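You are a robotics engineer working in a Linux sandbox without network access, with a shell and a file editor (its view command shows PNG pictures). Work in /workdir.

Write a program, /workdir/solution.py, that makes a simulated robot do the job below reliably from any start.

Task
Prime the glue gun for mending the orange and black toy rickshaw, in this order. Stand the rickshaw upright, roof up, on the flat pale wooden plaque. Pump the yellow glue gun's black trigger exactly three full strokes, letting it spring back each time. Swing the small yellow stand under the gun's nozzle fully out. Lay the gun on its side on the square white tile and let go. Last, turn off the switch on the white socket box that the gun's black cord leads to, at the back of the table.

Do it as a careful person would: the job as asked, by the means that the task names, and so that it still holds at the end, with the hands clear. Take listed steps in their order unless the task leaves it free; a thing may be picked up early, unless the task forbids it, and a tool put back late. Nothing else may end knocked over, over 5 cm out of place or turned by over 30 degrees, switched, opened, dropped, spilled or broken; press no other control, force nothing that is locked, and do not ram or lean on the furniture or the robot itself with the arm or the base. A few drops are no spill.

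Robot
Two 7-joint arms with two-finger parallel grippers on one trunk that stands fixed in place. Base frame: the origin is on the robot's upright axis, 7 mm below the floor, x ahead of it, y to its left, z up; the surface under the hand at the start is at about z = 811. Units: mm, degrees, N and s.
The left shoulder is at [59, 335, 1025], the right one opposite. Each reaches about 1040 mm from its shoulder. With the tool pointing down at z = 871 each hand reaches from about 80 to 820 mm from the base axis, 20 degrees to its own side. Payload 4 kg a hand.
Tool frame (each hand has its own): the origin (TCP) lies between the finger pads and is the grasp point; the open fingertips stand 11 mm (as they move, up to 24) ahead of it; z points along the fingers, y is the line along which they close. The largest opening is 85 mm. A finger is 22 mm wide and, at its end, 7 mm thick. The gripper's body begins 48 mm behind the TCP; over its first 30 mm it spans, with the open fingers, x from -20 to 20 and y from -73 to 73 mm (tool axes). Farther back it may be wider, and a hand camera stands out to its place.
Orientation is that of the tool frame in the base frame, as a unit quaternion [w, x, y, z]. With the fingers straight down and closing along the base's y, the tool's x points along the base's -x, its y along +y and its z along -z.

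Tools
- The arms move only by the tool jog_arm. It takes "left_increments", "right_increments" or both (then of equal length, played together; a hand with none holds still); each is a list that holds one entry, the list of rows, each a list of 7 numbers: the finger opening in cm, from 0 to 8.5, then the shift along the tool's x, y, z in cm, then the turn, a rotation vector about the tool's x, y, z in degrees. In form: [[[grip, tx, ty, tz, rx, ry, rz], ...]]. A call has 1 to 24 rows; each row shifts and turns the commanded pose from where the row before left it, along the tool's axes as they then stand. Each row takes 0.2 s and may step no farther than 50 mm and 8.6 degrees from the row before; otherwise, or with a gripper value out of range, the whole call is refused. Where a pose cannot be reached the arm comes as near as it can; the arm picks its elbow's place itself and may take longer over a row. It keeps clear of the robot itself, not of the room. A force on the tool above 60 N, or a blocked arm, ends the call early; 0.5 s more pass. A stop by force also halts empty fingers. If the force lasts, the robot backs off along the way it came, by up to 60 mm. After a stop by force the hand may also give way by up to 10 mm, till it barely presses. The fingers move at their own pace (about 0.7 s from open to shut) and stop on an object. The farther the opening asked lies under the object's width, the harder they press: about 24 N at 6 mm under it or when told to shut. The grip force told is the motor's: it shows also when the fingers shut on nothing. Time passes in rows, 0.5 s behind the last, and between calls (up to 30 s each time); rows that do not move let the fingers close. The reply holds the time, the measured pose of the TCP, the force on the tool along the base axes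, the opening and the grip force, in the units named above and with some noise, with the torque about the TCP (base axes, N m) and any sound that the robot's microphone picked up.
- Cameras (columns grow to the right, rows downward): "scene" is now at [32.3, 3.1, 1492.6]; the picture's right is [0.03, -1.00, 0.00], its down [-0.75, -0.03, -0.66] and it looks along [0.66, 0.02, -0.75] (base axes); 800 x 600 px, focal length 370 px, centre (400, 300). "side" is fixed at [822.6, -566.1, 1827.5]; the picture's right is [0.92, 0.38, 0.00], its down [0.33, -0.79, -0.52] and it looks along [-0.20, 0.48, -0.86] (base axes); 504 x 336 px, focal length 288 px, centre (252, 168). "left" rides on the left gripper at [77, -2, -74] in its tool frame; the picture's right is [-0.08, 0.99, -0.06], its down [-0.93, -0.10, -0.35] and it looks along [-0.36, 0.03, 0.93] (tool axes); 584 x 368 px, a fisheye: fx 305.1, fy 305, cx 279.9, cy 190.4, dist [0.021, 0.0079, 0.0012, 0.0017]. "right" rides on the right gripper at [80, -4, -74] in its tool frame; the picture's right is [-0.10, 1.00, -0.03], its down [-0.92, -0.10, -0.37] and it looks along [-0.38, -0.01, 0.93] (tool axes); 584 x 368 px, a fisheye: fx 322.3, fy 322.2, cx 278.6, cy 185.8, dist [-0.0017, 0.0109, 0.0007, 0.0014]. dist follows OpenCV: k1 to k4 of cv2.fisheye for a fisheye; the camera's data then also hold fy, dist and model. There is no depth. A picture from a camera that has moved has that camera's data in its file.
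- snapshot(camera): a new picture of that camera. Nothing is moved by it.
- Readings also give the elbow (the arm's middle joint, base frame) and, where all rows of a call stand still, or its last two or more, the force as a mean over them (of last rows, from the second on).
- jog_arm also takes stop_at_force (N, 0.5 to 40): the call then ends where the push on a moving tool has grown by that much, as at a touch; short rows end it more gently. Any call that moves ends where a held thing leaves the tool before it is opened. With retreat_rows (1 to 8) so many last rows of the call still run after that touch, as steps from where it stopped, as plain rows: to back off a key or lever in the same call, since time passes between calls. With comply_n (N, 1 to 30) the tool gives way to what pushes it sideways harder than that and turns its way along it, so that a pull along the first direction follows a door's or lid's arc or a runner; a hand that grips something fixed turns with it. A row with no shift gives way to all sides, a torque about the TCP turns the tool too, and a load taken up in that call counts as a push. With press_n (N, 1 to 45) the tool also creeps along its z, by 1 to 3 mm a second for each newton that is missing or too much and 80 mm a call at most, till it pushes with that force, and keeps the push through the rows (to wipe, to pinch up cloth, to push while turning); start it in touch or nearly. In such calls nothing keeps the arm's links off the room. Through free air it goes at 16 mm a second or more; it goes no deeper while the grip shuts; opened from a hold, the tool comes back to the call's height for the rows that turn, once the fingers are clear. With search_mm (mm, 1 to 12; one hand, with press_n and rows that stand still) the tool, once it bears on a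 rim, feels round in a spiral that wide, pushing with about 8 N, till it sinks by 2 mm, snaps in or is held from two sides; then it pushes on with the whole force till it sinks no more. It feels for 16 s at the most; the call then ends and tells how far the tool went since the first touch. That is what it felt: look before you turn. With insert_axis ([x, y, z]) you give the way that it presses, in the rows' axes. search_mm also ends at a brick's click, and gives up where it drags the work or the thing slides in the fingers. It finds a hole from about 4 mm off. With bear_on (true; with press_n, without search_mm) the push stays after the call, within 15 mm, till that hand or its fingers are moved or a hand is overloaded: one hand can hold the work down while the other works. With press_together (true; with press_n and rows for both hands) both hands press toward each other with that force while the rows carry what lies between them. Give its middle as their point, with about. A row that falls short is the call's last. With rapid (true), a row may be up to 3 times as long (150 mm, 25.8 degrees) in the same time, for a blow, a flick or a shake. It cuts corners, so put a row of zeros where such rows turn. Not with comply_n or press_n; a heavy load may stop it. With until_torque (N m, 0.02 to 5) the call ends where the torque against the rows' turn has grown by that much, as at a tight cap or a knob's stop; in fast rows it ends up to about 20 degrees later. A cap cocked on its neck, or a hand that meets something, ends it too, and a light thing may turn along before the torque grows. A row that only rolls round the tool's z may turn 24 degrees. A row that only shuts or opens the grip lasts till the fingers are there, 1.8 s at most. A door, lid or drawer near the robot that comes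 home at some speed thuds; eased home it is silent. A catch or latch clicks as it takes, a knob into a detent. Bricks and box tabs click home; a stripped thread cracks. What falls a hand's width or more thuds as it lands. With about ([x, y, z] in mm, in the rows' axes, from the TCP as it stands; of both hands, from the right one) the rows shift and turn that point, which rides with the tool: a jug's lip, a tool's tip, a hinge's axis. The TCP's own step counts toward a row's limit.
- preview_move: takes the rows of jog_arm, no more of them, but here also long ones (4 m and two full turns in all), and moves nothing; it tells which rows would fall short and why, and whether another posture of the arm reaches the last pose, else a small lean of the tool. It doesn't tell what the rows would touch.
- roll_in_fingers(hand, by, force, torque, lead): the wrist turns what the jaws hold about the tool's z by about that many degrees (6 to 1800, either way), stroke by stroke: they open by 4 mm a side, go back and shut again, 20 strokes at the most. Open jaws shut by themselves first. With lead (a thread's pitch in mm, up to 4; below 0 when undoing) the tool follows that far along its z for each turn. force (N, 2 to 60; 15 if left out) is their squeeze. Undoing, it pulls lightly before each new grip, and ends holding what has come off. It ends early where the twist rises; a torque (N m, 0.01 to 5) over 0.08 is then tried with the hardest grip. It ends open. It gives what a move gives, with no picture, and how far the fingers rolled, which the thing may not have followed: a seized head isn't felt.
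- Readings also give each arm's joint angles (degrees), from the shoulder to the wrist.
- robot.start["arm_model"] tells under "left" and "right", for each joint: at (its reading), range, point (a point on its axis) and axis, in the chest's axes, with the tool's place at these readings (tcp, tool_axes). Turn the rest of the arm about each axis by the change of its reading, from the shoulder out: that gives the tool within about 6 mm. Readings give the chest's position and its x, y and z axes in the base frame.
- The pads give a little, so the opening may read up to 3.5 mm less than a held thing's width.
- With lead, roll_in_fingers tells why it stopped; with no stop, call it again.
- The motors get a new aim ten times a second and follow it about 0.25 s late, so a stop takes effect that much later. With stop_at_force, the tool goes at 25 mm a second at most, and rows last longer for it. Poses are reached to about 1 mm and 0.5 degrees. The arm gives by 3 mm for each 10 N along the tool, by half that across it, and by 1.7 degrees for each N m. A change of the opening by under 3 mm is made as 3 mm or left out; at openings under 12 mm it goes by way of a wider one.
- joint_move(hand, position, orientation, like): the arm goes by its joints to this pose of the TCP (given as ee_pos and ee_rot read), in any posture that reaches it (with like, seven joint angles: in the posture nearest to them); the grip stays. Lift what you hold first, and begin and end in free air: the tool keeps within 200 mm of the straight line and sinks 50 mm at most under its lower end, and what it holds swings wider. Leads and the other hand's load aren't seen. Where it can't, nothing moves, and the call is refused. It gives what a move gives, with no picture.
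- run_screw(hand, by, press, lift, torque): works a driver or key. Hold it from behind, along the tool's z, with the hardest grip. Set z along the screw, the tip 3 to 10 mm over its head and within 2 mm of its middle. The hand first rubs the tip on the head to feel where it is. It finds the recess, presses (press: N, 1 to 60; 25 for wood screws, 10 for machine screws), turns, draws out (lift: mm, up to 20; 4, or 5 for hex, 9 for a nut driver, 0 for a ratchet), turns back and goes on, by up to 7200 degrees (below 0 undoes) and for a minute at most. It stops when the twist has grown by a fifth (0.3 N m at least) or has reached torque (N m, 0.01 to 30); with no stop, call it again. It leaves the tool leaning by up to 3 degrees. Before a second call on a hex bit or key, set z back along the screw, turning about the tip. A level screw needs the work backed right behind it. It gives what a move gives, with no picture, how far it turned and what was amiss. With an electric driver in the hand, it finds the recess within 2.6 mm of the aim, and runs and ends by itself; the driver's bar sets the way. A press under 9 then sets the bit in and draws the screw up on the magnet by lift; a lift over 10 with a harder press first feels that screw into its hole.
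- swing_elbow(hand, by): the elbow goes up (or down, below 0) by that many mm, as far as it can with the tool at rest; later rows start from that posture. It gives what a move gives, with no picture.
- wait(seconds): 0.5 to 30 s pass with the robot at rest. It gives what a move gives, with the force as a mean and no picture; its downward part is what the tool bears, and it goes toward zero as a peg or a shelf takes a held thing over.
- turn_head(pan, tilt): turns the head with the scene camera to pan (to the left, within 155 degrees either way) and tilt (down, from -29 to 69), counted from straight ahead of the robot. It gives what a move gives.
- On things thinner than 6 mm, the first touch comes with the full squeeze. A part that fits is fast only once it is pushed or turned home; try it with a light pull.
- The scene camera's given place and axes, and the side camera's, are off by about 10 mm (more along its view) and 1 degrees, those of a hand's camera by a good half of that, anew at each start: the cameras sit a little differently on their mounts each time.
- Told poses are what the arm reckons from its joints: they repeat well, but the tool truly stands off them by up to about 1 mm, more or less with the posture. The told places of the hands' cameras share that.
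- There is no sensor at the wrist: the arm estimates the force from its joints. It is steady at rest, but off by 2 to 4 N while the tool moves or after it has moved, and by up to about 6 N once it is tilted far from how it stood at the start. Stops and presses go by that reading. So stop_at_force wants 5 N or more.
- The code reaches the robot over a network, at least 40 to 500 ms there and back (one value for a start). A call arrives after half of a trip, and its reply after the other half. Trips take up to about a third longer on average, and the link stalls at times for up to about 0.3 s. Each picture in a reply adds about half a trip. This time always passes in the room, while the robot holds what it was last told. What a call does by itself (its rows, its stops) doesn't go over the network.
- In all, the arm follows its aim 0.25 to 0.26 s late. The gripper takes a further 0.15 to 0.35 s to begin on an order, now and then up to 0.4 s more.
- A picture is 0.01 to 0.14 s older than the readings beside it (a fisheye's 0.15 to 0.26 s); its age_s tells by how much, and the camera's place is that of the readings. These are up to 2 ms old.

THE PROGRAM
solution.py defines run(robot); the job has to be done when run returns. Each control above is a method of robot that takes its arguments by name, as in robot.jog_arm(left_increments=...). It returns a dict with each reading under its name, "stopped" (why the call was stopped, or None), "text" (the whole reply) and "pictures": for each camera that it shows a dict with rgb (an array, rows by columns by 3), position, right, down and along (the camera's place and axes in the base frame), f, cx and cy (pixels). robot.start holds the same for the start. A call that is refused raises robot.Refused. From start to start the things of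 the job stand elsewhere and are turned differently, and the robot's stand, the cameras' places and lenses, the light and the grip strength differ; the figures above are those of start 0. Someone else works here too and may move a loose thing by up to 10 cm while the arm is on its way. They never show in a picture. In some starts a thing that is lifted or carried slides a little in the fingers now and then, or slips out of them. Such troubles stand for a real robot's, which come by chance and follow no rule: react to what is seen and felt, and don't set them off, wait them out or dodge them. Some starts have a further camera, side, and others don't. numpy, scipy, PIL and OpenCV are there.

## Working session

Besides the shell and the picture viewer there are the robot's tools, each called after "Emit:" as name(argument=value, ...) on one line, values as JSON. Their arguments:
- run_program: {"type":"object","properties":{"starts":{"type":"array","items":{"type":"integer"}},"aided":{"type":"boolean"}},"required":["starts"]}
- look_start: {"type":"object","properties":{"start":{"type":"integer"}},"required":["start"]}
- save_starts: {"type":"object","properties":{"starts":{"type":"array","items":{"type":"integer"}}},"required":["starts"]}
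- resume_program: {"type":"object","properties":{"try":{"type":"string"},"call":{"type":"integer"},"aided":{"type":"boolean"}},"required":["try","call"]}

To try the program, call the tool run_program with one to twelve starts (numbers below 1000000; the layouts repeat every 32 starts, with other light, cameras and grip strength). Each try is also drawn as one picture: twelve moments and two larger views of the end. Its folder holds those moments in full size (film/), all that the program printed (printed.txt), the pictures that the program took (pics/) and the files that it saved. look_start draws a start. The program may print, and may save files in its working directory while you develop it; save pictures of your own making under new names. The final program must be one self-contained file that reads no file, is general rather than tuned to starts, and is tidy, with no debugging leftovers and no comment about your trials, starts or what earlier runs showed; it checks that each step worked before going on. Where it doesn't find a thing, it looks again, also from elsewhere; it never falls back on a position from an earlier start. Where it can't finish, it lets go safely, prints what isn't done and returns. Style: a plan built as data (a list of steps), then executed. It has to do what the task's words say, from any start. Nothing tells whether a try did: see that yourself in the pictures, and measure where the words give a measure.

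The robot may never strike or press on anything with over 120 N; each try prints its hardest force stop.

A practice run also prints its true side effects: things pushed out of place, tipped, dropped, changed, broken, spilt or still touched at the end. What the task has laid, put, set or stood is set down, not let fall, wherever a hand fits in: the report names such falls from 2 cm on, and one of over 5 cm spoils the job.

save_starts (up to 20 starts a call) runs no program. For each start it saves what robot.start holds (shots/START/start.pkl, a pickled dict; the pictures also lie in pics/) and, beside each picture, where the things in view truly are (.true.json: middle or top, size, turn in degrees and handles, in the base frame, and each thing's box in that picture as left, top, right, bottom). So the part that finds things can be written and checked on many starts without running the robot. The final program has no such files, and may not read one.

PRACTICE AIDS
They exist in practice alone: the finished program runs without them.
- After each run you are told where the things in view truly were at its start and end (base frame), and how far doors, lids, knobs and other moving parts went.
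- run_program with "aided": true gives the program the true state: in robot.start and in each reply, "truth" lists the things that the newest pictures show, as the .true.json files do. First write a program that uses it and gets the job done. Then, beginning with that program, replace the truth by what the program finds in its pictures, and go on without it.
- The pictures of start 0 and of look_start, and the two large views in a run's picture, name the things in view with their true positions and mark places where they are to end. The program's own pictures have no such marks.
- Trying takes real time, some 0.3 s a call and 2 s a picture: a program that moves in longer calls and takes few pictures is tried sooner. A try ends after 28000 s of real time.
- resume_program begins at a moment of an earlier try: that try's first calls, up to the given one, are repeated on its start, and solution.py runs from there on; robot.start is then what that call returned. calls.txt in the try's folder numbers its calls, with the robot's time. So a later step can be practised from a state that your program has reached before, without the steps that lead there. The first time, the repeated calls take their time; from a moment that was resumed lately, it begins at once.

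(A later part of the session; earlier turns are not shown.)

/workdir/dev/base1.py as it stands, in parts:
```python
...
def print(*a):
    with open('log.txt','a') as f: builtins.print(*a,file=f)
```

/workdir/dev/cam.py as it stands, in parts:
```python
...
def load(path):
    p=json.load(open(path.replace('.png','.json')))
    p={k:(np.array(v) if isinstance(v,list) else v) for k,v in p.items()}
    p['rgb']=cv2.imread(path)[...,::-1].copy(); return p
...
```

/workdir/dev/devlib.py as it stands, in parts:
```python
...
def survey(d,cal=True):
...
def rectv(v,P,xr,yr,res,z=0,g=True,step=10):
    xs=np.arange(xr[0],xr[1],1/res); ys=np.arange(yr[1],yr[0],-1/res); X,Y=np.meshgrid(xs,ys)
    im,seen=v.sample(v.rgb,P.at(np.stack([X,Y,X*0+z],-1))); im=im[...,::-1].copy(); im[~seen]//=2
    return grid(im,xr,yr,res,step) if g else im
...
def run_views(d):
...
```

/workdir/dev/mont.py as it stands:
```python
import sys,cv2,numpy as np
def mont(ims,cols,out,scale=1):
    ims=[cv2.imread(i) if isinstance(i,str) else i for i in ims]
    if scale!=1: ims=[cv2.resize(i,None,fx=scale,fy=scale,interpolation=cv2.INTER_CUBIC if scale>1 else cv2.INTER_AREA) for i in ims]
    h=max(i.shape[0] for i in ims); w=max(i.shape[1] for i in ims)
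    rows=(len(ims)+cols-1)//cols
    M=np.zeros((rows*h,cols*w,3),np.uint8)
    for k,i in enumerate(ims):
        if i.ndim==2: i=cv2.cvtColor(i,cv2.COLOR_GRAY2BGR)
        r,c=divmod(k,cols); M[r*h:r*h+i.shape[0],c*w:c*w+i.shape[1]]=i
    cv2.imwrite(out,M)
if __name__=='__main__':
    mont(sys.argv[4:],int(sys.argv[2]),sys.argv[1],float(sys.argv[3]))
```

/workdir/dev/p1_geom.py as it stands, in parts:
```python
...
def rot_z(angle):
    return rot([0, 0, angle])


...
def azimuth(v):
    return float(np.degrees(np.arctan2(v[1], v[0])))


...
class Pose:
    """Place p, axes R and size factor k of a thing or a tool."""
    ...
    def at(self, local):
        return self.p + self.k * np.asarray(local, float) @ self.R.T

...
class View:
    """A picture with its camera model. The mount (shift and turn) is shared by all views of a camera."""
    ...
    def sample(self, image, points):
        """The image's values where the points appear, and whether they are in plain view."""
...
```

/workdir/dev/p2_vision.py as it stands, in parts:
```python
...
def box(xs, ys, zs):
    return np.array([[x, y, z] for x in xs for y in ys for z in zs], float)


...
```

```bash
cd /workdir; grep RES runs/020_start3/log.txt | sed 's/  */ /g'; python3 - <<'E'
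exec(open('/workdir/dev/devlib.py').read())
ims=[]
for cam in('right','scene'):
  for p in sorted(glob.glob(f'runs/020_start3/pics/*{cam}.png'))[-4:]:
    j=json.load(open(p[:-4]+'.json')); j['rgb']=np.array(Image.open(p).convert('RGB')); v=View(cam,j,np.zeros(6))
    ims.append(rectv(v,Pose(np.array([269,-93,790.]),rot_z(-90)),(-190,160),(-100,240),0.8,z=3,g=False))
mont(ims,4,'/tmp/m.png')
E
```

```text
 169.0 RES -100 16 [0. 0. 0.] [808.0, 843.0] 1 [-122.5 -38.2 -157.6 95.2 -18.8 50.1 147.2]
 170.8 RES -110 16 [0. 0. 0.] [808.0, 842.0] 0 [-118.5 -36.9 -159.7 97.5 -17.1 48. 151.6]
 172.8 RES -110 16 [-8. -3. 0.] [809.0, 843.0] 0 [-112.6 -35.6 -158.9 100.1 -17.9 46.7 146.9]
 174.4 RES -110 3 [-9. -4. 0.] [795.0, 829.0] 0 [-113.5 -37. -160.4 100.5 -17.2 45. 146.6]
```

View /tmp/m.png

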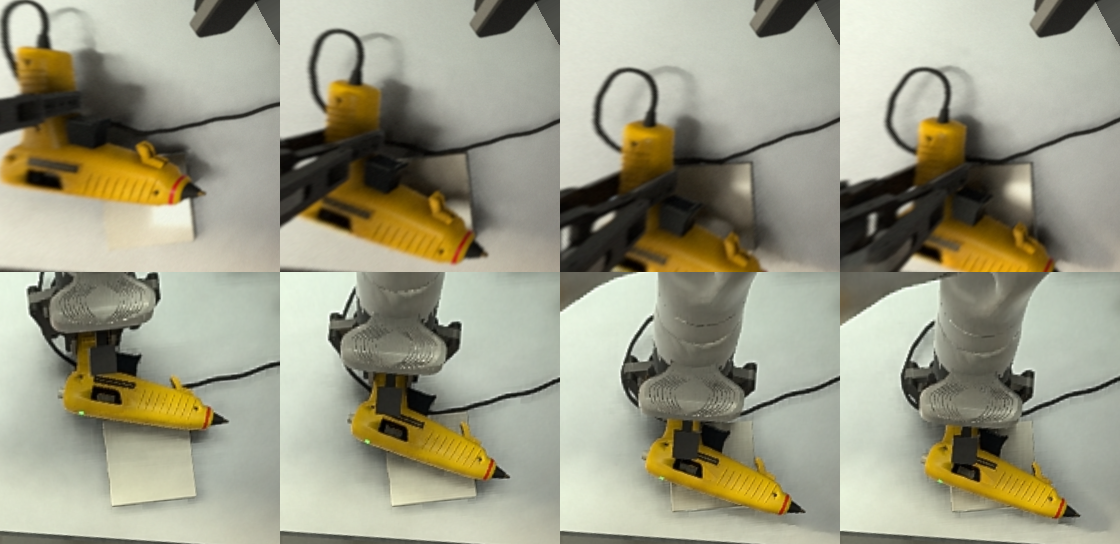

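```bash
cd /workdir; cat dev/tr.py; python3 - <<'E'
exec(open('/workdir/dev/devlib.py').read())
from tr import truth
def hsv(rgb):
    image = cv2.GaussianBlur(rgb.astype(np.float32), (0, 0), 0.6) + 1
    value = image.max(2); pale = image.min(2) > 0.68 * value
    image /= np.median(image[pale & (value >= np.percentile(value[pale], 65))], axis=0)
    return cv2.cvtColor(image, cv2.COLOR_RGB2HSV)
def st(v,P,pts):
    val,seen=v.sample(hsv(v.rgb),P.at(pts)); 
    if seen.mean()<0.9: return None
    q=np.percentile(val[seen],[10,90],axis=0); return f"h{q[0,0]:.0f}-{q[1,0]:.0f} s{q[0,1]:.2f}-{q[1,1]:.2f} v{q[0,2]:.2f}"
pts=box(np.linspace(-60,60,9),np.linspace(-40,40,9),[6])
for d in ['009_start0','013_start1','009_start2','013_start3','013_start4','013_start5','013_start6','013_start7']+['007_start%d'%s for s in(8,10,13,17,19)]:
    if d.startswith('007'): V,T,_,_=survey('runs/'+d)
    else: V=run_views(d)[:8]; T=V[-1].truth
    p=T['wooden plaque']; P=Pose(np.array(p['centre']),rot_z(p['yaw']),p['size'][0]/148)
    s=T['socket switch']; S=Pose(np.array(s['pivot']),rot_z(azimuth(s['axis'])-90),P.k)
    sc=[v for v in V if v.camera=='scene'][-1 if not d.startswith('007') else 0]
    print(d,'plaque',st(sc,P,pts),'| hand',next(filter(None,(st(v,P,pts) for v in V if v.camera=='left')),None),'| socket',st(sc,S,box((-25,-15,15,25),(18,25,48,55),[0])))
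E
```

```text
import json,glob,sys,os,pickle
def truth(s):
    out={}
    for f in sorted(glob.glob(f'/workdir/shots/{s}/pics/*.true.json')):
        for t in json.load(open(f))['things']:
            k=t['name']
            if k=='toy wheel': k+=str(t['centre'])
            out[k]=t
    return out
if __name__=='__main__':
  for s in range(20):
    T=truth(s)
    st=pickle.load(open(f'/workdir/shots/{s}/start.pkl','rb'))
    print('==',s,list(st['pictures']),st['left_ee_pos'],st['right_ee_pos'],st['head pan, tilt'])
    for k in ['toy rickshaw','wooden plaque','glue gun','ceramic tile']:
        t=T.get(k)
        print('  ',k,t and (t['centre'],t['size'],t['yaw'],t['tilt'],t['foot_top_z']))
    for k in ['glue gun trigger','glue gun stand','socket switch']:
        t=T.get(k)
        print('  ',k,t and [t.get(a) for a in('centre','handles','axis','pivot','now','shut_open')])
009_start0 plaque h34-36 s0.39-0.46 v1.01 | hand h36-36 s0.44-0.51 v0.93 | socket h33-39 s0.14-0.20 v0.33
013_start1 plaque h35-38 s0.45-0.53 v0.90 | hand h35-37 s0.44-0.51 v0.74 | socket h34-37 s0.18-0.23 v0.61
009_start2 plaque h34-36 s0.26-0.34 v1.05 | hand h33-34 s0.35-0.42 v0.90 | socket h23-37 s0.04-0.11 v0.68
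013_start3 plaque h34-36 s0.35-0.44 v1.07 | hand None | socket h35-47 s0.10-0.15 v0.31
013_start4 plaque h37-39 s0.35-0.43 v1.15 | hand None | socket None
013_start5 plaque h32-34 s0.26-0.33 v1.02 | hand None | socket h25-37 s0.04-0.09 v0.70
013_start6 plaque h36-37 s0.35-0.41 v0.97 | hand None | socket h37-41 s0.16-0.21 v0.55
013_start7 plaque h33-35 s0.33-0.40 v1.20 | hand h33-34 s0.38-0.45 v0.91 | socket h36-39 s0.12-0.18 v0.68
007_start8 plaque h42-44 s0.31-0.38 v1.21 | hand h22-153 s0.01-0.25 v0.32 | socket h29-54 s0.03-0.18 v0.14
007_start10 plaque h39-300 s0.02-0.29 v0.12 | hand h46-263 s0.07-0.20 v0.18 | socket h33-43 s0.04-0.07 v0.79
007_start13 plaque h46-52 s0.16-0.31 v1.05 | hand h31-32 s0.36-0.43 v0.89 | socket h70-236 s0.01-0.03 v0.62
007_start17 plaque h33-35 s0.30-0.36 v1.26 | hand h31-32 s0.42-0.49 v1.00 | socket h36-49 s0.08-0.13 v0.53
007_start19 plaque h36-37 s0.37-0.44 v1.00 | hand h33-35 s0.38-0.45 v0.78 | socket h30-35 s0.15-0.19 v0.12
```

```bash
cd /workdir && wc -l dev/*.py && cat dev/p1_geom.py
```

```text
   43 dev/base0.py
   66 dev/base1.py
    9 dev/build.py
   31 dev/cam.py
   62 dev/devlib.py
   40 dev/devnotes.py
   89 dev/fitshape.py
   13 dev/mont.py
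  267 dev/p1_geom.py
  345 dev/p2_vision.py
  202 dev/p3_robot.py
  429 dev/p4_job.py
   10 dev/saucer.py
   20 dev/tr.py
   15 dev/x_cord.py
   28 dev/x_sw.py
   23 dev/x_trig.py
 1692 total
"""Prime the glue gun: rickshaw on the plaque, three trigger strokes, stand out, gun on the tile, socket off.

Lengths are in mm and angles in degrees. Shapes are given at a nominal size; the size
of the things at hand is measured in the pictures.
"""
from contextlib import suppress
from copy import copy
from dataclasses import dataclass, replace
from functools import cached_property
from itertools import product
from typing import Callable

import cv2
import numpy as np
from scipy import ndimage
from scipy.optimize import least_squares, minimize
from scipy.spatial.transform import Rotation

UP = np.array([0.0, 0.0, 1.0])
FINGERS_DOWN = np.diag([1.0, -1.0, -1.0])
PAPER = 1.0  # most features of the table top lie on the newspaper, this far above it


class Trouble(Exception):
    """A step could not be done."""


def require(value, complaint):
    if not value:
        raise Trouble(complaint)
    return value


# ---------------------------------------------------------------- geometry

def rot(vector):
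    return Rotation.from_rotvec(vector, degrees=True).as_matrix()


def rotvec(matrix):
    return Rotation.from_matrix(matrix).as_rotvec(degrees=True)


def rot_z(angle):
    return rot([0, 0, angle])


def unit(v):
    v = np.asarray(v, float)
    return v / np.maximum(np.linalg.norm(v, axis=-1, keepdims=True), 1e-9)


def length(v):
    return float(np.linalg.norm(v))


def wrap(angle, period=360):
    return (angle + period / 2) % period - period / 2


def azimuth(v):
    return float(np.degrees(np.arctan2(v[1], v[0])))


def toward(angle):
    return np.array([np.cos(np.radians(angle)), np.sin(np.radians(angle)), 0.0])


def between(a, b):
    return float(np.degrees(np.arccos(np.clip(unit(a) @ unit(b), -1, 1))))


def at_height(point, z):
    return np.array([point[0], point[1], z], float)


@dataclass
class Pose:
    """Place p, axes R and size factor k of a thing or a tool."""
    p: np.ndarray
    R: np.ndarray
    k: float = 1.0

    @property
    def yaw(self):
        return azimuth(self.R[:, 0])

    def at(self, local):
        return self.p + self.k * np.asarray(local, float) @ self.R.T

    def local(self, points):
        return (np.asarray(points, float) - self.p) @ self.R / self.k

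    def shifted(self, by):
        return replace(self, p=self.p + by)

    def backed(self, by):
        return self.shifted(-by * self.R[:, 2])

    def carried(self, old, new):
        """Where this pose goes when it rides along from the pose old to the pose new."""
        turn = new.R @ old.R.T
        return replace(self, p=new.p + turn @ (self.p - old.p), R=turn @ self.R)


# ---------------------------------------------------------------- cameras

class View:
    """A picture with its camera model. The mount (shift and turn) is shared by all views of a camera."""

    def __init__(self, camera, picture, mount):
        self.camera = camera
        self.picture = picture
        self.mount = mount
        self.rgb = np.ascontiguousarray(picture["rgb"], dtype=np.uint8)
        self.told = Pose(np.array(picture["position"], float),
                         Rotation.from_matrix(np.column_stack([picture[a] for a in ("right", "down", "along")])).as_matrix())
        self.focal = np.array([picture["f"], picture.get("fy", picture["f"])], float)
        self.centre = np.array([picture["cx"], picture["cy"]], float)
        self.fisheye = picture.get("model") == "fisheye"
        self.dist = np.array(picture["dist"], float) if self.fisheye else None
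        self.hidden = np.zeros(self.rgb.shape[:2], bool)

    def showing(self, rgb):
        return View(self.camera, {**self.picture, "rgb": rgb}, self.mount)

    @cached_property
    def colours(self):
        return colour_maps(self.rgb)

    @property
    def eye(self):
        return self.told.at(self.mount[:3])

    @property
    def axes(self):
        return self.told.R @ rot(self.mount[3:])

    def _bend(self, angle):
        return np.polyval([*self.dist[3::-1], 1.0], angle * angle)

    def project(self, points):
        local = (np.asarray(points, float) - self.eye) @ self.axes
        if self.fisheye:
            radius = np.hypot(local[..., 0], local[..., 1]) + 1e-9
            angle = np.arctan2(radius, local[..., 2])
            gain = angle * self._bend(np.minimum(angle, 1.3)) / radius
        else:
            gain = 1 / np.maximum(local[..., 2], 1.0)
        return self.centre + self.focal * local[..., :2] * gain[..., None]

    def hide(self, parts):
        """Mark what lies behind these convex parts as not in view."""
        cover = self.hidden.astype(np.uint8)
        for part in parts:
            if ((part - self.eye) @ self.axes[:, 2]).min() > 10:
                cv2.fillConvexPoly(cover, cv2.convexHull(self.project(part).astype(np.int32)), 1)
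        self.hidden = cover > 0

    def sample(self, image, points):
        """The image's values where the points appear, and whether they are in plain view."""
        pixels = self.project(points).astype(np.float32)
        flat = pixels.reshape(-1, pixels.shape[-2], 2)
        values = cv2.remap(image, flat, None, cv2.INTER_LINEAR, borderMode=cv2.BORDER_REPLICATE)
        seen = cv2.remap((~self.hidden).astype(np.uint8), flat, None, cv2.INTER_NEAREST)
        return values.reshape(pixels.shape[:-1] + image.shape[2:]), seen.reshape(pixels.shape[:-1]) > 0


def level_grid(middle, half, step):
    """Points of a level square; rows run along y and columns along x."""
    ticks = np.arange(-half, half + step / 2, step)
    x, y = np.meshgrid(ticks, ticks)
    return middle + np.stack([x, y, np.zeros_like(x)], -1)


def crossing(eye_a, rays_a, eye_b, rays_b):
    """Where pairs of rays pass each other, and by how much they miss."""
    normal = np.cross(rays_a, rays_b)
    square = np.maximum((normal * normal).sum(-1), 1e-9)
    base = eye_b - eye_a
    depth = (np.cross(base, rays_b) * normal).sum(-1) / square
    return eye_a + depth[..., None] * rays_a, (base * normal).sum(-1) / np.sqrt(square)


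def landmarks(view, middle):
    """Bearings and descriptors of features, found in the picture redrawn as from straight above."""
    step = float(np.clip(0.8 * length(view.eye - middle) / view.focal[0], 0.7, 1.6))
    half = 380
    grey, seen = view.sample(cv2.cvtColor(view.rgb, cv2.COLOR_RGB2GRAY), level_grid(middle, half, step))
    grey = cv2.createCLAHE(2.0, (4, 4)).apply(grey)
    mask = cv2.erode(seen.astype(np.uint8), np.ones((13, 13), np.uint8))
    spots, descriptors = cv2.SIFT_create(1500, contrastThreshold=0.025).detectAndCompute(grey, mask)
    if len(spots) < 8:
        return None
    points = middle + np.array([[s.pt[0] * step - half, s.pt[1] * step - half, 0] for s in spots])
    return unit((points - view.eye) @ view.axes), descriptors, np.array([s.angle for s in spots])


def match_landmarks(views, middle):
    """Pairs of sightings of one feature: the two view numbers and the two bearings of each."""
    marks = [landmarks(view, middle) for view in views]
    found = []
    for i, j in zip(*np.triu_indices(len(views), 1)):
        if marks[i] is None or marks[j] is None:
            continue
        pairs = [(m.queryIdx, m.trainIdx) for m, n in cv2.BFMatcher().knnMatch(marks[i][1], marks[j][1], 2)
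                 if m.distance < 0.75 * n.distance]
        if len(pairs) < 5:
            continue
        a, b = np.array(pairs).T
        points, miss = crossing(views[i].eye, marks[i][0][a] @ views[i].axes.T,
                                views[j].eye, marks[j][0][b] @ views[j].axes.T)
        good = (abs(wrap(marks[i][2][a] - marks[j][2][b])) < 20) & (abs(miss) < 40) & (abs(points[:, 2] - middle[2]) < 200)
        found += [(i, j, marks[i][0][m], marks[j][0][n]) for m, n in np.array(pairs)[good][::1 + good.sum() // 120]]
    require(len(found) >= 60, "too little detail in the pictures to find the table")
    return [np.array(column) for column in zip(*found)]


def calibrate(views, middle, anchors):
    """Adjust the camera mounts till all views agree, and return the height of the table top.

    An anchor is a view, a known point, and the place where that view shows the point to be.
    """
    first, second, bearing_a, bearing_b = match_landmarks(views, middle)
    anchors = [(views.index(view), point, (shown - view.eye) @ view.axes) for view, point, shown in anchors]
    names = sorted({view.camera for view in views})
    owner = [names.index(view.camera) for view in views]
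    spread = np.array([[8, 8, 18, 0.8, 0.8, 0.8] if name == "scene" else [4, 4, 10, 0.5, 0.5, 0.5] for name in names]
                      + [[0.4, 0.4, 0.4, 0.06, 0.06, 0.06]] * len(views))
    places = np.array([view.told.p for view in views])
    axes = np.array([view.told.R for view in views])

    def cameras(x):
        change = x[1:].reshape(-1, 6) * spread
        change = change[owner] + change[len(names):]
        return places + np.einsum("nij,nj->ni", axes, change[:, :3]), axes @ rot(change[:, 3:])

    def sightings(eyes, turned):
        """For each pair of rays: its miss in units of the noise, its height, and the noise of that height."""
        rays_a = np.einsum("nij,nj->ni", turned[first], bearing_a)
        rays_b = np.einsum("nij,nj->ni", turned[second], bearing_b)
        points, miss = crossing(eyes[first], rays_a, eyes[second], rays_b)
        noise = np.linalg.norm(np.hstack([points - eyes[first], points - eyes[second]]), axis=1) / 700
        return miss / noise, points[:, 2], noise * np.hypot(2, 1 / (np.linalg.norm(rays_a - rays_b, axis=1) + 1e-3))

    def residuals(x, tolerance, on_table):
        eyes, turned = cameras(x)
        miss, heights, noise = sightings(eyes, turned)
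        errors = np.concatenate([miss, ((heights - x[0]) / noise)[on_table]]) / tolerance
        return np.concatenate([0.5 * np.sign(errors) * np.sqrt(np.log1p(errors ** 2)), x[1:],
                               [(x[0] - FIXED[0]) * 5 if FIXED and len(on_table) else 0],  # DEV
                               *(((point - eyes[i]) @ turned[i] - shown) / 0.6 for i, point, shown in anchors)])

    x = np.zeros(1 + spread.size)
    for tolerance in (8, 2):
        x = least_squares(residuals, x, args=(tolerance, []), max_nfev=12).x
    for _ in range(2):
        miss, heights, _ = sightings(*cameras(x))
        sound = heights[abs(miss) < 2]
        x[0] = sound[np.argmax((abs(sound[:, None] - sound[::3]) < 2).sum(1))]
        on_table = (abs(heights - x[0]) < 5) & (abs(miss) < 2)
        x = least_squares(residuals, x, args=(1, on_table), max_nfev=12).x
    for view, number in zip(views, owner):
        view.mount[:] = x[1:].reshape(-1, 6)[number] * spread[number]
    note("calibrate", len(first), on_table.sum(), np.bincount(np.r_[first, second]), np.median(abs(miss)))  # DEV
    return float(x[0]) - PAPER
FIXED = []  # DEV
```

```bash
cd /workdir && cat dev/p2_vision.py
```

```text
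# ---------------------------------------------------------------- colours

def ramp(value, zero, one):
    return np.clip((value - zero) / (one - zero), 0, 1)


def colour_maps(rgb):
    """For each colour, how well each pixel (0 to 1) fits it, after white balance."""
    image = cv2.GaussianBlur(rgb.astype(np.float32), (0, 0), 0.6) + 1
    value = image.max(2)
    glare = 12 * ramp(image[..., 0], 235, 252)  # where red is clipped, warm colours drift toward yellow
    pale = image.min(2) > 0.68 * value
    image /= np.median(image[pale & (value >= np.percentile(value[pale], 65))], axis=0) if pale.any() else 255
    hue, saturation, value = cv2.split(cv2.cvtColor(image, cv2.COLOR_RGB2HSV))
    vivid = ramp(saturation * value, 0.12, 0.3)
    yellow = ramp(hue, 31, 39) * ramp(hue, 72, 62) * ramp(saturation, 0.3, 0.65) * vivid
    orange = ramp(hue, 12, 20) * ramp(hue - glare, 54, 44) * ramp(saturation, 0.3, 0.7) * vivid
    wood = ramp(hue, 15, 25) * ramp(hue - glare, 65, 52) * ramp(saturation, 0.1, 0.2) * ramp(saturation, 0.72, 0.55)
    black = ramp(value, 0.5, 0.2)
    return {
        "yellow": yellow,
        "orange": orange,
        "black": black,
        "dark": 1.5 * (1 - value),
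        "toy": np.maximum(orange, black),
        "wood": wood * ramp(value, 0.35, 0.6),
        "white": ramp(saturation, 0.26, 0.17) * ramp(value, 0.5, 0.7),
        "plain": ramp(saturation, 0.45, 0.3) * ramp(value, 0.25, 0.4),
        "log": np.log(image + 0.05),
    }


# ---------------------------------------------------------------- shapes

def loft(squareness, *sections):
    """A convex body through rounded sections, each given as x, least y, most y, least z, most z."""
    angle = np.linspace(0, 2 * np.pi, 16, endpoint=False)
    ring = np.column_stack([np.cos(angle), np.sin(angle)])
    ring = (np.sign(ring) * abs(ring).round(9) ** (2 / squareness) + 1) / 2
    return np.array([[x, y0 + u * (y1 - y0), z0 + v * (z1 - z0)] for x, y0, y1, z0, z1 in sections for u, v in ring])


def box(xs, ys, zs):
    return np.array([[x, y, z] for x in xs for y in ys for z in zs], float)


@dataclass(eq=False)
class Shape:
    """A thing as convex parts of given colours. The first colour is the one it is searched by."""
    name: str
    layers: dict
    rest: float           # height of its origin above what it lies on
    face: float           # height above its origin at which it shows best from above
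    period: float = 360   # turn after which it looks the same
    roll: float = 0       # how it leans at rest
    slack: tuple = (1, 0.2)  # how far its height and tilt may be from those at rest

    def resting(self, place, yaw, level, k):
        return Pose(at_height(place, level + self.rest * k), rot_z(yaw) @ rot([self.roll, 0, 0]), k)

    def lowest(self, pose):
        return min(pose.at(part)[:, 2].min() for parts in self.layers.values() for part in parts)


# x runs toward the nozzle, y down the handle, z out of the side that lies up
GUN = Shape("glue gun", {"yellow": [
    loft(3, (-86, -67, -47, -5, 5), (-83, -71.5, -40.5, -12, 12), (-70, -75.5, -30, -16.5, 16.5),
         (-20, -75, -26.5, -15.5, 15.5), (20, -74, -30, -15.5, 15.5), (70, -71.5, -37.5, -14, 14),
         (87.5, -67, -50, -8.5, 8.5), (92.5, -64, -50, -6, 6)),
    loft(3, (-34, -75, -25.5, -13, 13), (-15, -75, -35, -13, 13))[:, [1, 0, 2]],
    loft(3, (-15, -75, -35, -13, 13), (55, -95, -58, -12, 12), (61, -94.5, -61, -8, 8))[:, [1, 0, 2]],
]}, rest=20, face=3, slack=(8, 8))

RICKSHAW_HOOD = [
    loft(4, (-44.5, -24.5, 24.5, 19.5, 25), (-38, -26, 26, 19, 29), (-10, -26.5, 26.5, 19.5, 31),
         (20, -26, 26, 19, 30), (38.5, -23.5, 23.5, 19, 28)),
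    loft(12, (-46, -23.5, 23.5, 2, 22), (-16, -23.5, 23.5, 10.5, 25)),
    loft(12, (36, -24, 24, 3.5, 24.5), (47.5, -20, 20, 0.5, 7)),
]
RICKSHAW_BODY = loft(8, (-48.5, -25, 25, -28.5, -1), (-10, -26, 26, -30.5, 0), (30.5, -24.5, 24.5, -29.5, 0),
                     (45.5, -16, 16, -20.5, 5))
RICKSHAW = Shape("rickshaw", {"orange": RICKSHAW_HOOD, "toy": [np.concatenate([*RICKSHAW_HOOD, RICKSHAW_BODY])]},
                 rest=31.5, face=21, roll=-5, slack=(6, 3))

PLAQUE = Shape("plaque", {"wood": [loft(12, (-6.5, -74, 74, -53, 53), (6.5, -74, 74, -53, 53))[:, [1, 2, 0]]]},
               rest=6.5, face=3, period=180)
TILE = Shape("tile", {"white": [box((-53, 53), (-53, 53), (2.5, 3.5))]}, rest=3.5, face=3, period=90)

# the origin is on the face plate, in the middle of the rocker; x runs toward ON and y toward the plug
SOCKET = Shape("socket box", {"black": [box((-17, 17), (65, 100), (0, 24))]}, rest=51, face=0)

# in the tool frame: the pads of the wide open fingers and the links behind them
FINGERS = Shape("fingers", {"dark": [part * [1, side, 1] for side in (1, -1) for part in (
    box((-9.3, 9.6), (41.9, 50), (-29, 9.3)),
    np.concatenate([box((-7.5, 7.5), (46, 49.7), [2]), box((-7.5, 7.5), (46, 51.6), (-29, -3))]))]}, rest=0, face=0)


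# ---------------------------------------------------------------- fitting shapes to pictures

def outline(eye, pose, parts, spacing=3.0):
    """Points along the rim of the parts as the eye sees them, with outward normals, in the pose's frame."""
    eye = pose.local(eye)
    along = unit(-eye)
    right = unit(np.cross(along, np.eye(3)[np.argmin(abs(along))]))
    axes = np.column_stack([right, np.cross(along, right), along])

    def flatten(points):
        seen = (points - eye) @ axes
        return (seen[:, :2] / np.maximum(seen[:, 2:], 1.0) * length(eye)).astype(np.float32)

    rims = [part[cv2.convexHull(flatten(part), returnPoints=False)[:, 0]] for part in parts]
    walls = [unit(np.cross(np.roll(rim, -1, 0) - rim, rim - eye)) for rim in rims]
    points, normals = [], []
    for rim, wall in zip(rims, walls):
        edges = np.roll(rim, -1, 0) - rim
        ends = np.cumsum(np.linalg.norm(edges, axis=1))
        marks = np.arange(spacing / 2, ends[-1], spacing)
        edge = np.searchsorted(ends, marks)
        spots = rim[edge] + edges[edge] - unit(edges[edge]) * (ends[edge] - marks)[:, None]
        free = np.ones(len(spots), bool)
        for other in walls:
            if other is not wall:
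                free &= ((spots - eye) @ other.T).max(1) > 0.5
        points.append(spots[free])
        normals.append(wall[edge][free])
    return np.concatenate(points), np.concatenate(normals)


def edge_offsets(view, colour, points, normals, span):
    """How far along each normal the picture shows the edge, how clearly, and whether the place is in view."""
    pixel = np.linalg.norm(points - view.eye, axis=1).mean() / view.focal[0]
    steps = np.arange(-span - 4 * pixel, span + 4 * pixel, pixel / 3)
    line = points[:, None] + normals[:, None] * steps[:, None]
    profile, seen = view.sample(view.colours["log" if colour == "white" else colour], line)
    slope = -ndimage.gaussian_filter1d(profile, 3, axis=1, order=1) * 10
    drop = np.minimum(edge_strength(slope), 1.5) if colour == "white" else slope
    seen = ndimage.minimum_filter1d(seen, 13, axis=1)
    best = np.argmax(drop * seen / (1 + (steps / (span + pixel)) ** 2), axis=1)
    rows = np.arange(len(points))
    clear = ramp(drop[rows, best], 0.12, 0.4) * seen[rows, best] * (abs(steps[best]) < span + 3 * pixel)
    return steps[best], clear, seen[:, len(steps) // 2], pixel


def edge_strength(slope):
    """The step in log colour as one number; a change of tint counts more than one of brightness."""
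    grey = slope.mean(-1)
    return np.hypot(3 * grey, 14 * np.linalg.norm(slope - grey[..., None], axis=-1))


def find_edges(views, shape, pose, span):
    """For all rim points in view: the point on the shape, the edge seen, its normal, its clearness, a pixel's size."""
    found = []
    for view in views:
        for colour, parts in shape.layers.items():
            local, normals = outline(view.eye, pose, parts)
            points, normals = pose.at(local), normals @ pose.R.T
            offsets, clear, seen, pixel = edge_offsets(view, colour, points, normals, span)
            table = np.column_stack([local, points + normals * offsets[:, None], normals, clear,
                                     np.full(len(local), max(pixel, 0.6)), np.full(len(local), 1 / len(local))])
            found.append(table[seen])
    table = np.concatenate(found)
    return table[:, :3], table[:, 3:6], table[:, 6:9], table[:, 9], table[:, 10], table[:, 11].sum() / len(shape.layers)


def fit(views, shape, guess, slack=None, size_slack=0.0, spans=(14, 9, 5, 3, 2)):
    """The pose near the guess that puts the shape's rim on the edges seen, and the share of the rim that agrees."""
    rise, tilt = slack or shape.slack
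    spread = np.array([spans[0], spans[0], rise, tilt, tilt, spans[0], size_slack])

    def posed(x):
        change = x * spread
        return Pose(guess.p + change[:3], rot(change[3:6]) @ guess.R, guess.k * (1 + change[6]))

    def residuals(x, local, edges, normals, clear, pixel, tolerance):
        errors = ((posed(x).at(local) - edges) * normals).sum(1) / tolerance
        return np.concatenate([0.4 * clear * tolerance / pixel * np.sign(errors) * np.sqrt(np.log1p(errors ** 2)), x])

    x = np.zeros(7)
    for span in spans:
        local, edges, normals, clear, pixel, in_view = find_edges(views, shape, posed(x), span)
        if in_view < 0.25:
            return guess, 0.0
        x = least_squares(residuals, x, args=(local, edges, normals, clear, pixel, np.maximum(pixel, span / 3)),
                          max_nfev=8).x
    agrees = (clear > 0.5) & (abs(((posed(x).at(local) - edges) * normals).sum(1)) < 1.2 + pixel)
    return posed(x), float(np.average(agrees, weights=1 / pixel))


# ---------------------------------------------------------------- searching pictures

CELL = 3.0  # step of the grids that are searched


def footprint(shape):
    """The shape's first colour as seen from above, on a grid centred on its origin."""
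    parts = next(iter(shape.layers.values()))
    half = int(max(abs(part[:, :2]).max() for part in parts) / CELL) + 6
    mask = np.zeros((2 * half + 1, 2 * half + 1), np.uint8)
    for part in parts:
        cv2.fillConvexPoly(mask, cv2.convexHull(np.round(part[:, :2] / CELL + half).astype(np.int32)), 1)
    return mask


def colour_likeness(view, shape, points):
    """High where the shape's colour fills its footprint and ends around it."""
    colour, seen = view.sample(view.colours[next(iter(shape.layers))], points)
    inside = footprint(shape)
    around = cv2.dilate(inside, np.ones((9, 9), np.uint8)) - inside
    return cv2.filter2D(colour * seen, -1, inside / inside.sum() - around / around.sum())


def tile_likeness(view, shape, points):
    """High where four straight edges of the tile's length enclose plain white."""
    log, seen = view.sample(view.colours["log"], points)
    white = view.sample(view.colours["white"], points)[0]
    half = round(shape.layers["white"][0].max() / CELL)
    blur = max(1.0, length(view.eye - points.mean((0, 1))) / view.focal[0] / CELL)
    sides, busy = [], 0
    for axis in (0, 1):
        slope = ndimage.gaussian_filter1d(log, blur, axis=axis, order=1) * 3.3 * blur
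        busy = busy + np.minimum(edge_strength(slope), 1)
        slope /= np.maximum(edge_strength(slope), 1)[..., None]
        halves = ndimage.maximum_filter1d(edge_strength(ndimage.uniform_filter1d(slope, half, axis=1 - axis)), 3, axis)
        line = np.minimum(np.roll(halves, half // 2, 1 - axis), np.roll(halves, -(half // 2), 1 - axis)) * seen
        sides += [np.roll(line, half, axis), np.roll(line, -half, axis)]
    plain = ndimage.uniform_filter(white * seen * ramp(busy, 1.2, 0.4), 2 * half - 5)
    return np.prod(np.array(sides) + 0.02, axis=0) ** 0.25 * plain ** 2


def search(view, shape, likeness, zone, half, count=6):
    """The likeliest resting poses of a shape, with their scores, within half of the zone's place on the table."""
    grid = level_grid(np.array([0, 0, shape.rest + shape.face]), half / zone.k, CELL)
    peaks = []
    for yaw in np.arange(0, shape.period, min(10, shape.period / 24)):
        points = replace(zone, R=rot_z(yaw)).at(grid)
        score = likeness(view, shape, points)
        rows, columns = np.nonzero((score == ndimage.maximum_filter(score, 15)) & (score > 0.05))
        peaks += [(float(score[r, c]), shape.resting(points[r, c], yaw, zone.p[2], zone.k)) for r, c in zip(rows, columns)]
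    best = []
    for score, pose in sorted(peaks, key=lambda peak: -peak[0]):
        if len(best) < count and all(length(pose.p - other.p) > 35 or abs(wrap(pose.yaw - other.yaw, shape.period)) > 100
                                     for _, other in best):
            best.append((score, pose))
    return best


# ---------------------------------------------------------------- the switch

def plate_marks(lit):
    """Shades of the face plate round the rocker, a cell to the mm: the seam, the two words and the lamp."""
    x, y = np.moveaxis(level_grid(np.zeros(3), 40, 1)[..., :2], -1, 0)
    shade = np.zeros(x.shape, np.float32)
    shade[abs(y - 36.5) < 1] = -1
    shade[(abs(x - 30.5) < 4) & (abs(y) < 8.5)] = -0.5
    shade[(abs(x + 30.5) < 4) & (abs(y) < 11.5)] = -0.5
    shade[np.hypot(x, y + 28.7) < 4] = 0.6 if lit else -0.4
    return shade


def detail(image, blur):
    return cv2.GaussianBlur(image, (0, 0), blur) - cv2.GaussianBlur(image, (0, 0), 4 * blur)


def socket_likeness(view, shape, points):
    """High where a black plug sits beside a white plate with the switch's marks."""
    plug = ndimage.maximum_filter(colour_likeness(view, shape, points + 12 * UP), 5)
    red, seen = view.sample(view.colours["log"][..., 0].copy(), points)
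    white = ndimage.uniform_filter(view.sample(view.colours["plain"], points)[0] * seen, round(60 / CELL))
    marks = detail(plate_marks(True), CELL)[1::round(CELL), 1::round(CELL)]
    match = np.pad(cv2.matchTemplate(np.clip(detail(red, 1), -0.08, 0.08), marks, cv2.TM_CCOEFF_NORMED), len(marks) // 2)
    return np.sqrt(np.maximum(plug, 0) * np.maximum(match, 0)) * white


def fit_switch(views, guess, lit=True):
    """The pose of the socket box that puts the plate's marks on those seen, and how well they agree."""
    grid = level_grid(np.zeros(3), 40, 1)
    reds = [view.colours["log"][..., 0].copy() for view in views]

    def posed(x):
        return replace(guess, p=guess.p + x[:3], R=rot_z(x[3]) @ guess.R)

    def mismatch(x, marks, blur):
        agreement = [unit(detail(view.sample(red, posed(x).at(grid))[0], blur).ravel()) @ marks
                     for view, red in zip(views, reds)]
        return (x[2] / 60) ** 2 - np.mean(agreement)

    x = np.zeros(4)
    for blur in (3.0, 1.5):
        best = minimize(mismatch, x, args=(unit(detail(plate_marks(lit), blur).ravel()), blur), method="Nelder-Mead",
                        options={"initial_simplex": x + blur * np.eye(5, 4), "xatol": 0.1, "fatol": 1e-3})
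        x = best.x
    return posed(x), -float(best.fun)


# ---------------------------------------------------------------- finding things

def locate(views, shape, zone, half, size_slack=0.0):
    """Search one view after the other for a thing that all of them bear out; None if there is none."""
    likeness = {TILE: tile_likeness, SOCKET: socket_likeness}.get(shape, colour_likeness)
    for view in views:
        rated = []
        for score, guess in search(view, shape, likeness, zone, half):
            if shape is SOCKET:
                pose, agreement = fit_switch(views, guess)
                merit = 2.5 * score * agreement * fit(views, shape, pose, spans=(5, 3))[1]
            else:
                pose, agreement = fit(views, shape, guess, size_slack=size_slack)
                merit = score * agreement ** 2
            rated.append((merit, pose))
        merit, pose = max(rated, key=lambda entry: entry[0], default=(0, None))
        note("locate", shape.name, view.camera, [round(entry[0], 2) for entry in rated])  # DEV
        if merit > 0.42:
            return pose
    return None


def finger_anchor(views, hand):
    """Ties a hand's camera to its open fingers, which stand out in the mean of its views. The hand is that of the last."""
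    mean = views[-1].showing(np.mean([view.rgb for view in views], axis=0))
    shown, agreement = max((fit([mean], FINGERS, hand.shifted(depth * mean.axes[:, 2]), slack=(10, 0.3), spans=(9, 5, 3, 1.5, 1, 0.7))
                            for depth in (0, -10, 10)), key=lambda result: result[1])
    note("anchor", hand.local(shown.p), agreement)  # DEV
    return [(views[-1], hand.p, shown.p)] if agreement > 0.55 else []


STAND_PIVOT = np.array([60, -38.5, 0])
STAND_OUT = 140  # direction in the gun's frame of the stand when it is fully out


def stand_angle(view, gun):
    """The direction in which the stand points in the gun's frame; None if it is not seen."""
    angles = np.arange(20.0, 175.0)
    spokes = STAND_PIVOT + np.array([[radius * toward(a) for radius in range(22, 30)] for a in angles])
    yellow, seen = view.sample(view.colours["yellow"], gun.at(spokes))
    band = ndimage.uniform_filter1d((yellow * seen).mean(1), 13)
    contrast = band[16:-16] - np.maximum(band[:-32], band[32:])
    return float(angles[16 + np.argmax(contrast)]) if contrast.max() > 0.25 else None


def trigger_is_out(view, gun):
    """Whether the trigger fills the place where its front lies when it has sprung back."""
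    black, seen = view.sample(view.colours["black"], gun.at(box((-12, -10), (-18, -14, -10), [4])))
    return not seen.any() or black[seen].mean() > 0.4
```

```bash
cd /workdir && cat dev/p3_robot.py
```

```text
# ---------------------------------------------------------------- the robot

HAND_LENGTH = 310  # from the wrist to the TCP
STRETCH = 715      # from the shoulder to the wrist, with the elbow still a little bent
WIDE_OPEN = 85
LENS = np.array([78, -3, -74])  # the hand camera in the tool frame
GAZE = unit([-0.3, 0, 0.95])    # a line of sight of that camera that passes well clear of the fingers


def tool_axes(heading, lean=0.0, way=0.0):
    """Fingers down with the camera toward the heading, then swung by the lean to point along the way."""
    return rot(np.cross(-UP, toward(way)) * lean) @ rot_z(heading) @ FINGERS_DOWN


def heading_and_lean(axes):
    lean = unit(np.cross(-UP, axes[:, 2])) * between(-UP, axes[:, 2])
    return azimuth((rot(-lean) @ axes)[:, 0]), lean


def fingertip(opening):
    """How far the fingertips stand ahead of the TCP; they swing forward on their links as they close."""
    return np.sqrt(57.15 ** 2 - (opening / 2 - 4.9) ** 2) - 32.04


def finger_parts(opening):
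    tip, half = fingertip(opening), opening / 2
    pad = np.concatenate([box((-13, 13), (half - 2, half + 9), [tip + 1]), box((-15, 15), (half - 2, half + 24), [tip - 45])])
    link = np.concatenate([box((-20, 20), (half - 4, half + 32), [tip - 40]), box((-22, 22), (0, max(45, half + 34)), [-70])])
    return [part * [1, side, 1] for part in (pad, link) for side in (1, -1)]


class Arm:
    def __init__(self, body, side):
        self.body = body
        self.side = side
        self.sign = 1 if side == "left" else -1
        self.shoulder = np.array([59.0, 335.0 * self.sign, 1025.0])
        self.grip = min(WIDE_OPEN, self.width)

    def reading(self, name):
        return np.array(self.body.readings[f"{self.side}_{name}"], float)

    @property
    def pose(self):
        return Pose(self.reading("ee_pos"), Rotation.from_quat(np.roll(self.reading("ee_rot"), -1)).as_matrix())

    @property
    def width(self):
        return float(self.reading("width"))

    def stretch(self, pose):
        return length(pose.backed(HAND_LENGTH).p - self.shoulder)

    def within_reach(self, pose):
        """The pose, drawn toward the shoulder by as much as it lies out of reach."""
        return pose.shifted(-1.2 * max(0, self.stretch(pose) - STRETCH) * toward(azimuth(pose.p - self.shoulder)))

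    def easiest(self, choices):
        """Of choices (cost, hand pose, result), the result of the cheapest that the arm reaches; or None."""
        rated = [(cost + (self.twist(pose) / 70) ** 2, result) for cost, pose, result in choices
                 if self.stretch(pose.shifted(25 * UP)) < STRETCH and abs(self.twist(pose)) < 150]
        return min(rated, key=lambda entry: entry[0], default=(0, None))[1]

    def twist(self, pose):
        """How far the hand is turned from the middle of its range."""
        return wrap(heading_and_lean(pose.R)[0] - azimuth(pose.p - self.shoulder))

    def bulk(self):
        """Convex parts that enclose the palm, its camera and the arm."""
        hand = self.pose
        joints = [hand.backed(150).p, hand.backed(HAND_LENGTH).p, self.reading("elbow"), self.shoulder]
        cube = box((-42, 42), (-42, 42), (-42, 42))
        return [hand.at(box((-36, 36), (-44, 44), (-150, -65))), hand.at(box((30, 102), (-28, 28), (-125, -68))),
                *(spot + cube for a, b in zip(joints, joints[1:]) for spot in np.linspace(a, b, 7))]

    def path(self, goals, step, turn):
        """Poses along straight lines through the goals; the hand turns the way round that its joint allows."""
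        here = self.pose
        heading, lean = heading_and_lean(here.R)
        by_joint = azimuth(here.p - self.shoulder) - self.sign * self.reading("joint angles")[6]
        state = np.array([*here.p, by_joint + wrap(heading - by_joint), *lean])
        poses = []
        for goal in goals:
            heading, lean = heading_and_lean(goal.R)
            nearest = state[3] + wrap(heading - state[3])
            heading = nearest if abs(nearest - state[3]) < 15 else azimuth(goal.p - self.shoulder) + self.twist(goal)
            change = np.array([*goal.p, heading, *lean]) - state
            rows = int(max(length(change[:3]) / step, (abs(change[3]) + length(change[4:])) / turn)) + 1
            for _ in range(rows):
                state = state + change / rows
                poses.append(Pose(state[:3], rot(state[4:]) @ rot_z(state[3]) @ FINGERS_DOWN))
        return poses

    def play(self, poses, grip=None, **options):
        """Go through the poses, one to a row. Returns why the arm stopped short, or None."""
        self.grip = float(np.clip(self.grip if grip is None else grip, 0, WIDE_OPEN))
        for first in range(0, len(poses), 24):
            part = poses[first:first + 24]
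            rows = [[float(value) for value in (self.grip / 10, *(a.local(b.p) / 10), *rotvec(a.R.T @ b.R))]
                    for a, b in zip([self.pose, *part], part)]
            stopped = self.body.call("jog_arm", **{f"{self.side}_increments": [rows]}, **options)["stopped"]
            note_move(self, part[-1], stopped)  # DEV
            if stopped:
                return stopped
        return None

    def feel(self, goal, force, step=4):
        """Go toward the goal till the hand meets that force. Returns why it stopped short, or None."""
        return self.play(self.path([goal], step, 3), stop_at_force=force)

    def move(self, *goals, grip=None, step=40, turn=7):
        """Go through the goals. A hand that was pushing on something ends off its goal, and is then corrected."""
        for route, tolerance in ((goals, 3), (goals[-1:], 9)):
            poses = self.path(route, step, turn)
            stopped = self.play([*poses, poses[-1]], grip)
            require(not stopped, f"the {self.side} hand stopped on its way: {stopped}")
            if length(self.pose.p - goals[-1].p) < tolerance:
                return
        raise Trouble(f"the {self.side} hand fell short")

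    def set_grip(self, grip, rows=2):
        self.play([self.pose] * rows, grip)

    def travel(self, goal, grip=None):
        """Move to the goal; if it is far, then by a way above the things on the table."""
        here = self.pose
        far = length((goal.p - here.p)[:2]) > 50 or length(rotvec(here.R.T @ goal.R)) > 30
        lifted = [self.within_reach(replace(pose, p=at_height(pose.p, self.body.headroom)))
                  for pose in (here, goal) if far and pose.p[2] < self.body.headroom]
        self.move(*lifted, goal, grip=grip)

    def back_off(self, by):
        self.move(self.pose.backed(min(by, 45)), self.within_reach(self.pose.backed(by)), step=25)

    def park(self):
        rest = Pose(np.array([300.0, 460.0 * self.sign, 1130.0]), tool_axes(-30 * self.sign, 10, 30 * self.sign))
        if length(rest.p - self.pose.p) > 20:
            self.travel(rest, WIDE_OPEN)

    def look(self):
        return self.body.look(self.side)

    def view(self, target, distance, turn=0, lean=15):
        """Take the hand camera to that distance from the target and look at it."""
        way = azimuth(target - self.shoulder)
        for tilt in range(lean, 66, 3):
            axes = tool_axes(way + turn, tilt, way)
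            pose = Pose(target - axes @ (LENS + distance * GAZE), axes)
            pose = pose.backed(max(0, (pose.p[2] - self.body.headroom + 30) / axes[2, 2]))
            if self.stretch(pose) < STRETCH - 20:
                self.travel(pose, WIDE_OPEN)
                return self.look()
        raise Trouble("that place is too far off to look at")


class Body:
    """The robot with its newest readings and what is known of its cameras."""

    def __init__(self, robot):
        self.robot = robot
        self.readings = dict(robot.start)
        self.left, self.right = self.arms = Arm(self, "left"), Arm(self, "right")
        self.mounts = {camera: np.zeros(6) for camera in ("scene", "left", "right")}
        self.headroom = min(arm.pose.p[2] for arm in self.arms)
        self.pan = None

    def call(self, control, **arguments):
        try:
            reply = getattr(self.robot, control)(**arguments)
        except self.robot.Refused as refusal:
            raise Trouble(f"the robot refused {control}: {refusal}") from refusal
        self.readings.update(reply)
        note_reply(reply)  # DEV
        return reply

    def heard(self, sound):
        return sound in self.readings["text"].partition("heard:")[2]

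    def look(self, camera):
        """A new view, in which what the robot itself covers is marked as hidden."""
        view = View(camera, self.call("snapshot", camera=camera)["pictures"][camera], self.mounts[camera])
        for arm in self.arms:
            view.hide([arm.pose.at(part) for part in finger_parts(arm.width)] + (arm.bulk() if arm.side != camera else []))
        note_view(self, view)  # DEV
        return view

    def overview(self, pan=5):
        if pan != self.pan:
            self.call("turn_head", pan=pan, tilt=50)
            self.pan = pan
        return self.look("scene")

    def overviews(self):
        """Views of the table from the head, with the hands out of the way: ahead, then to each side."""
        for arm in self.arms:
            arm.park()
        return (self.overview(pan) for pan in (5, -30, 30))

    def nearer_arm(self, point):
        return min(self.arms, key=lambda arm: length(point - arm.shoulder))
```

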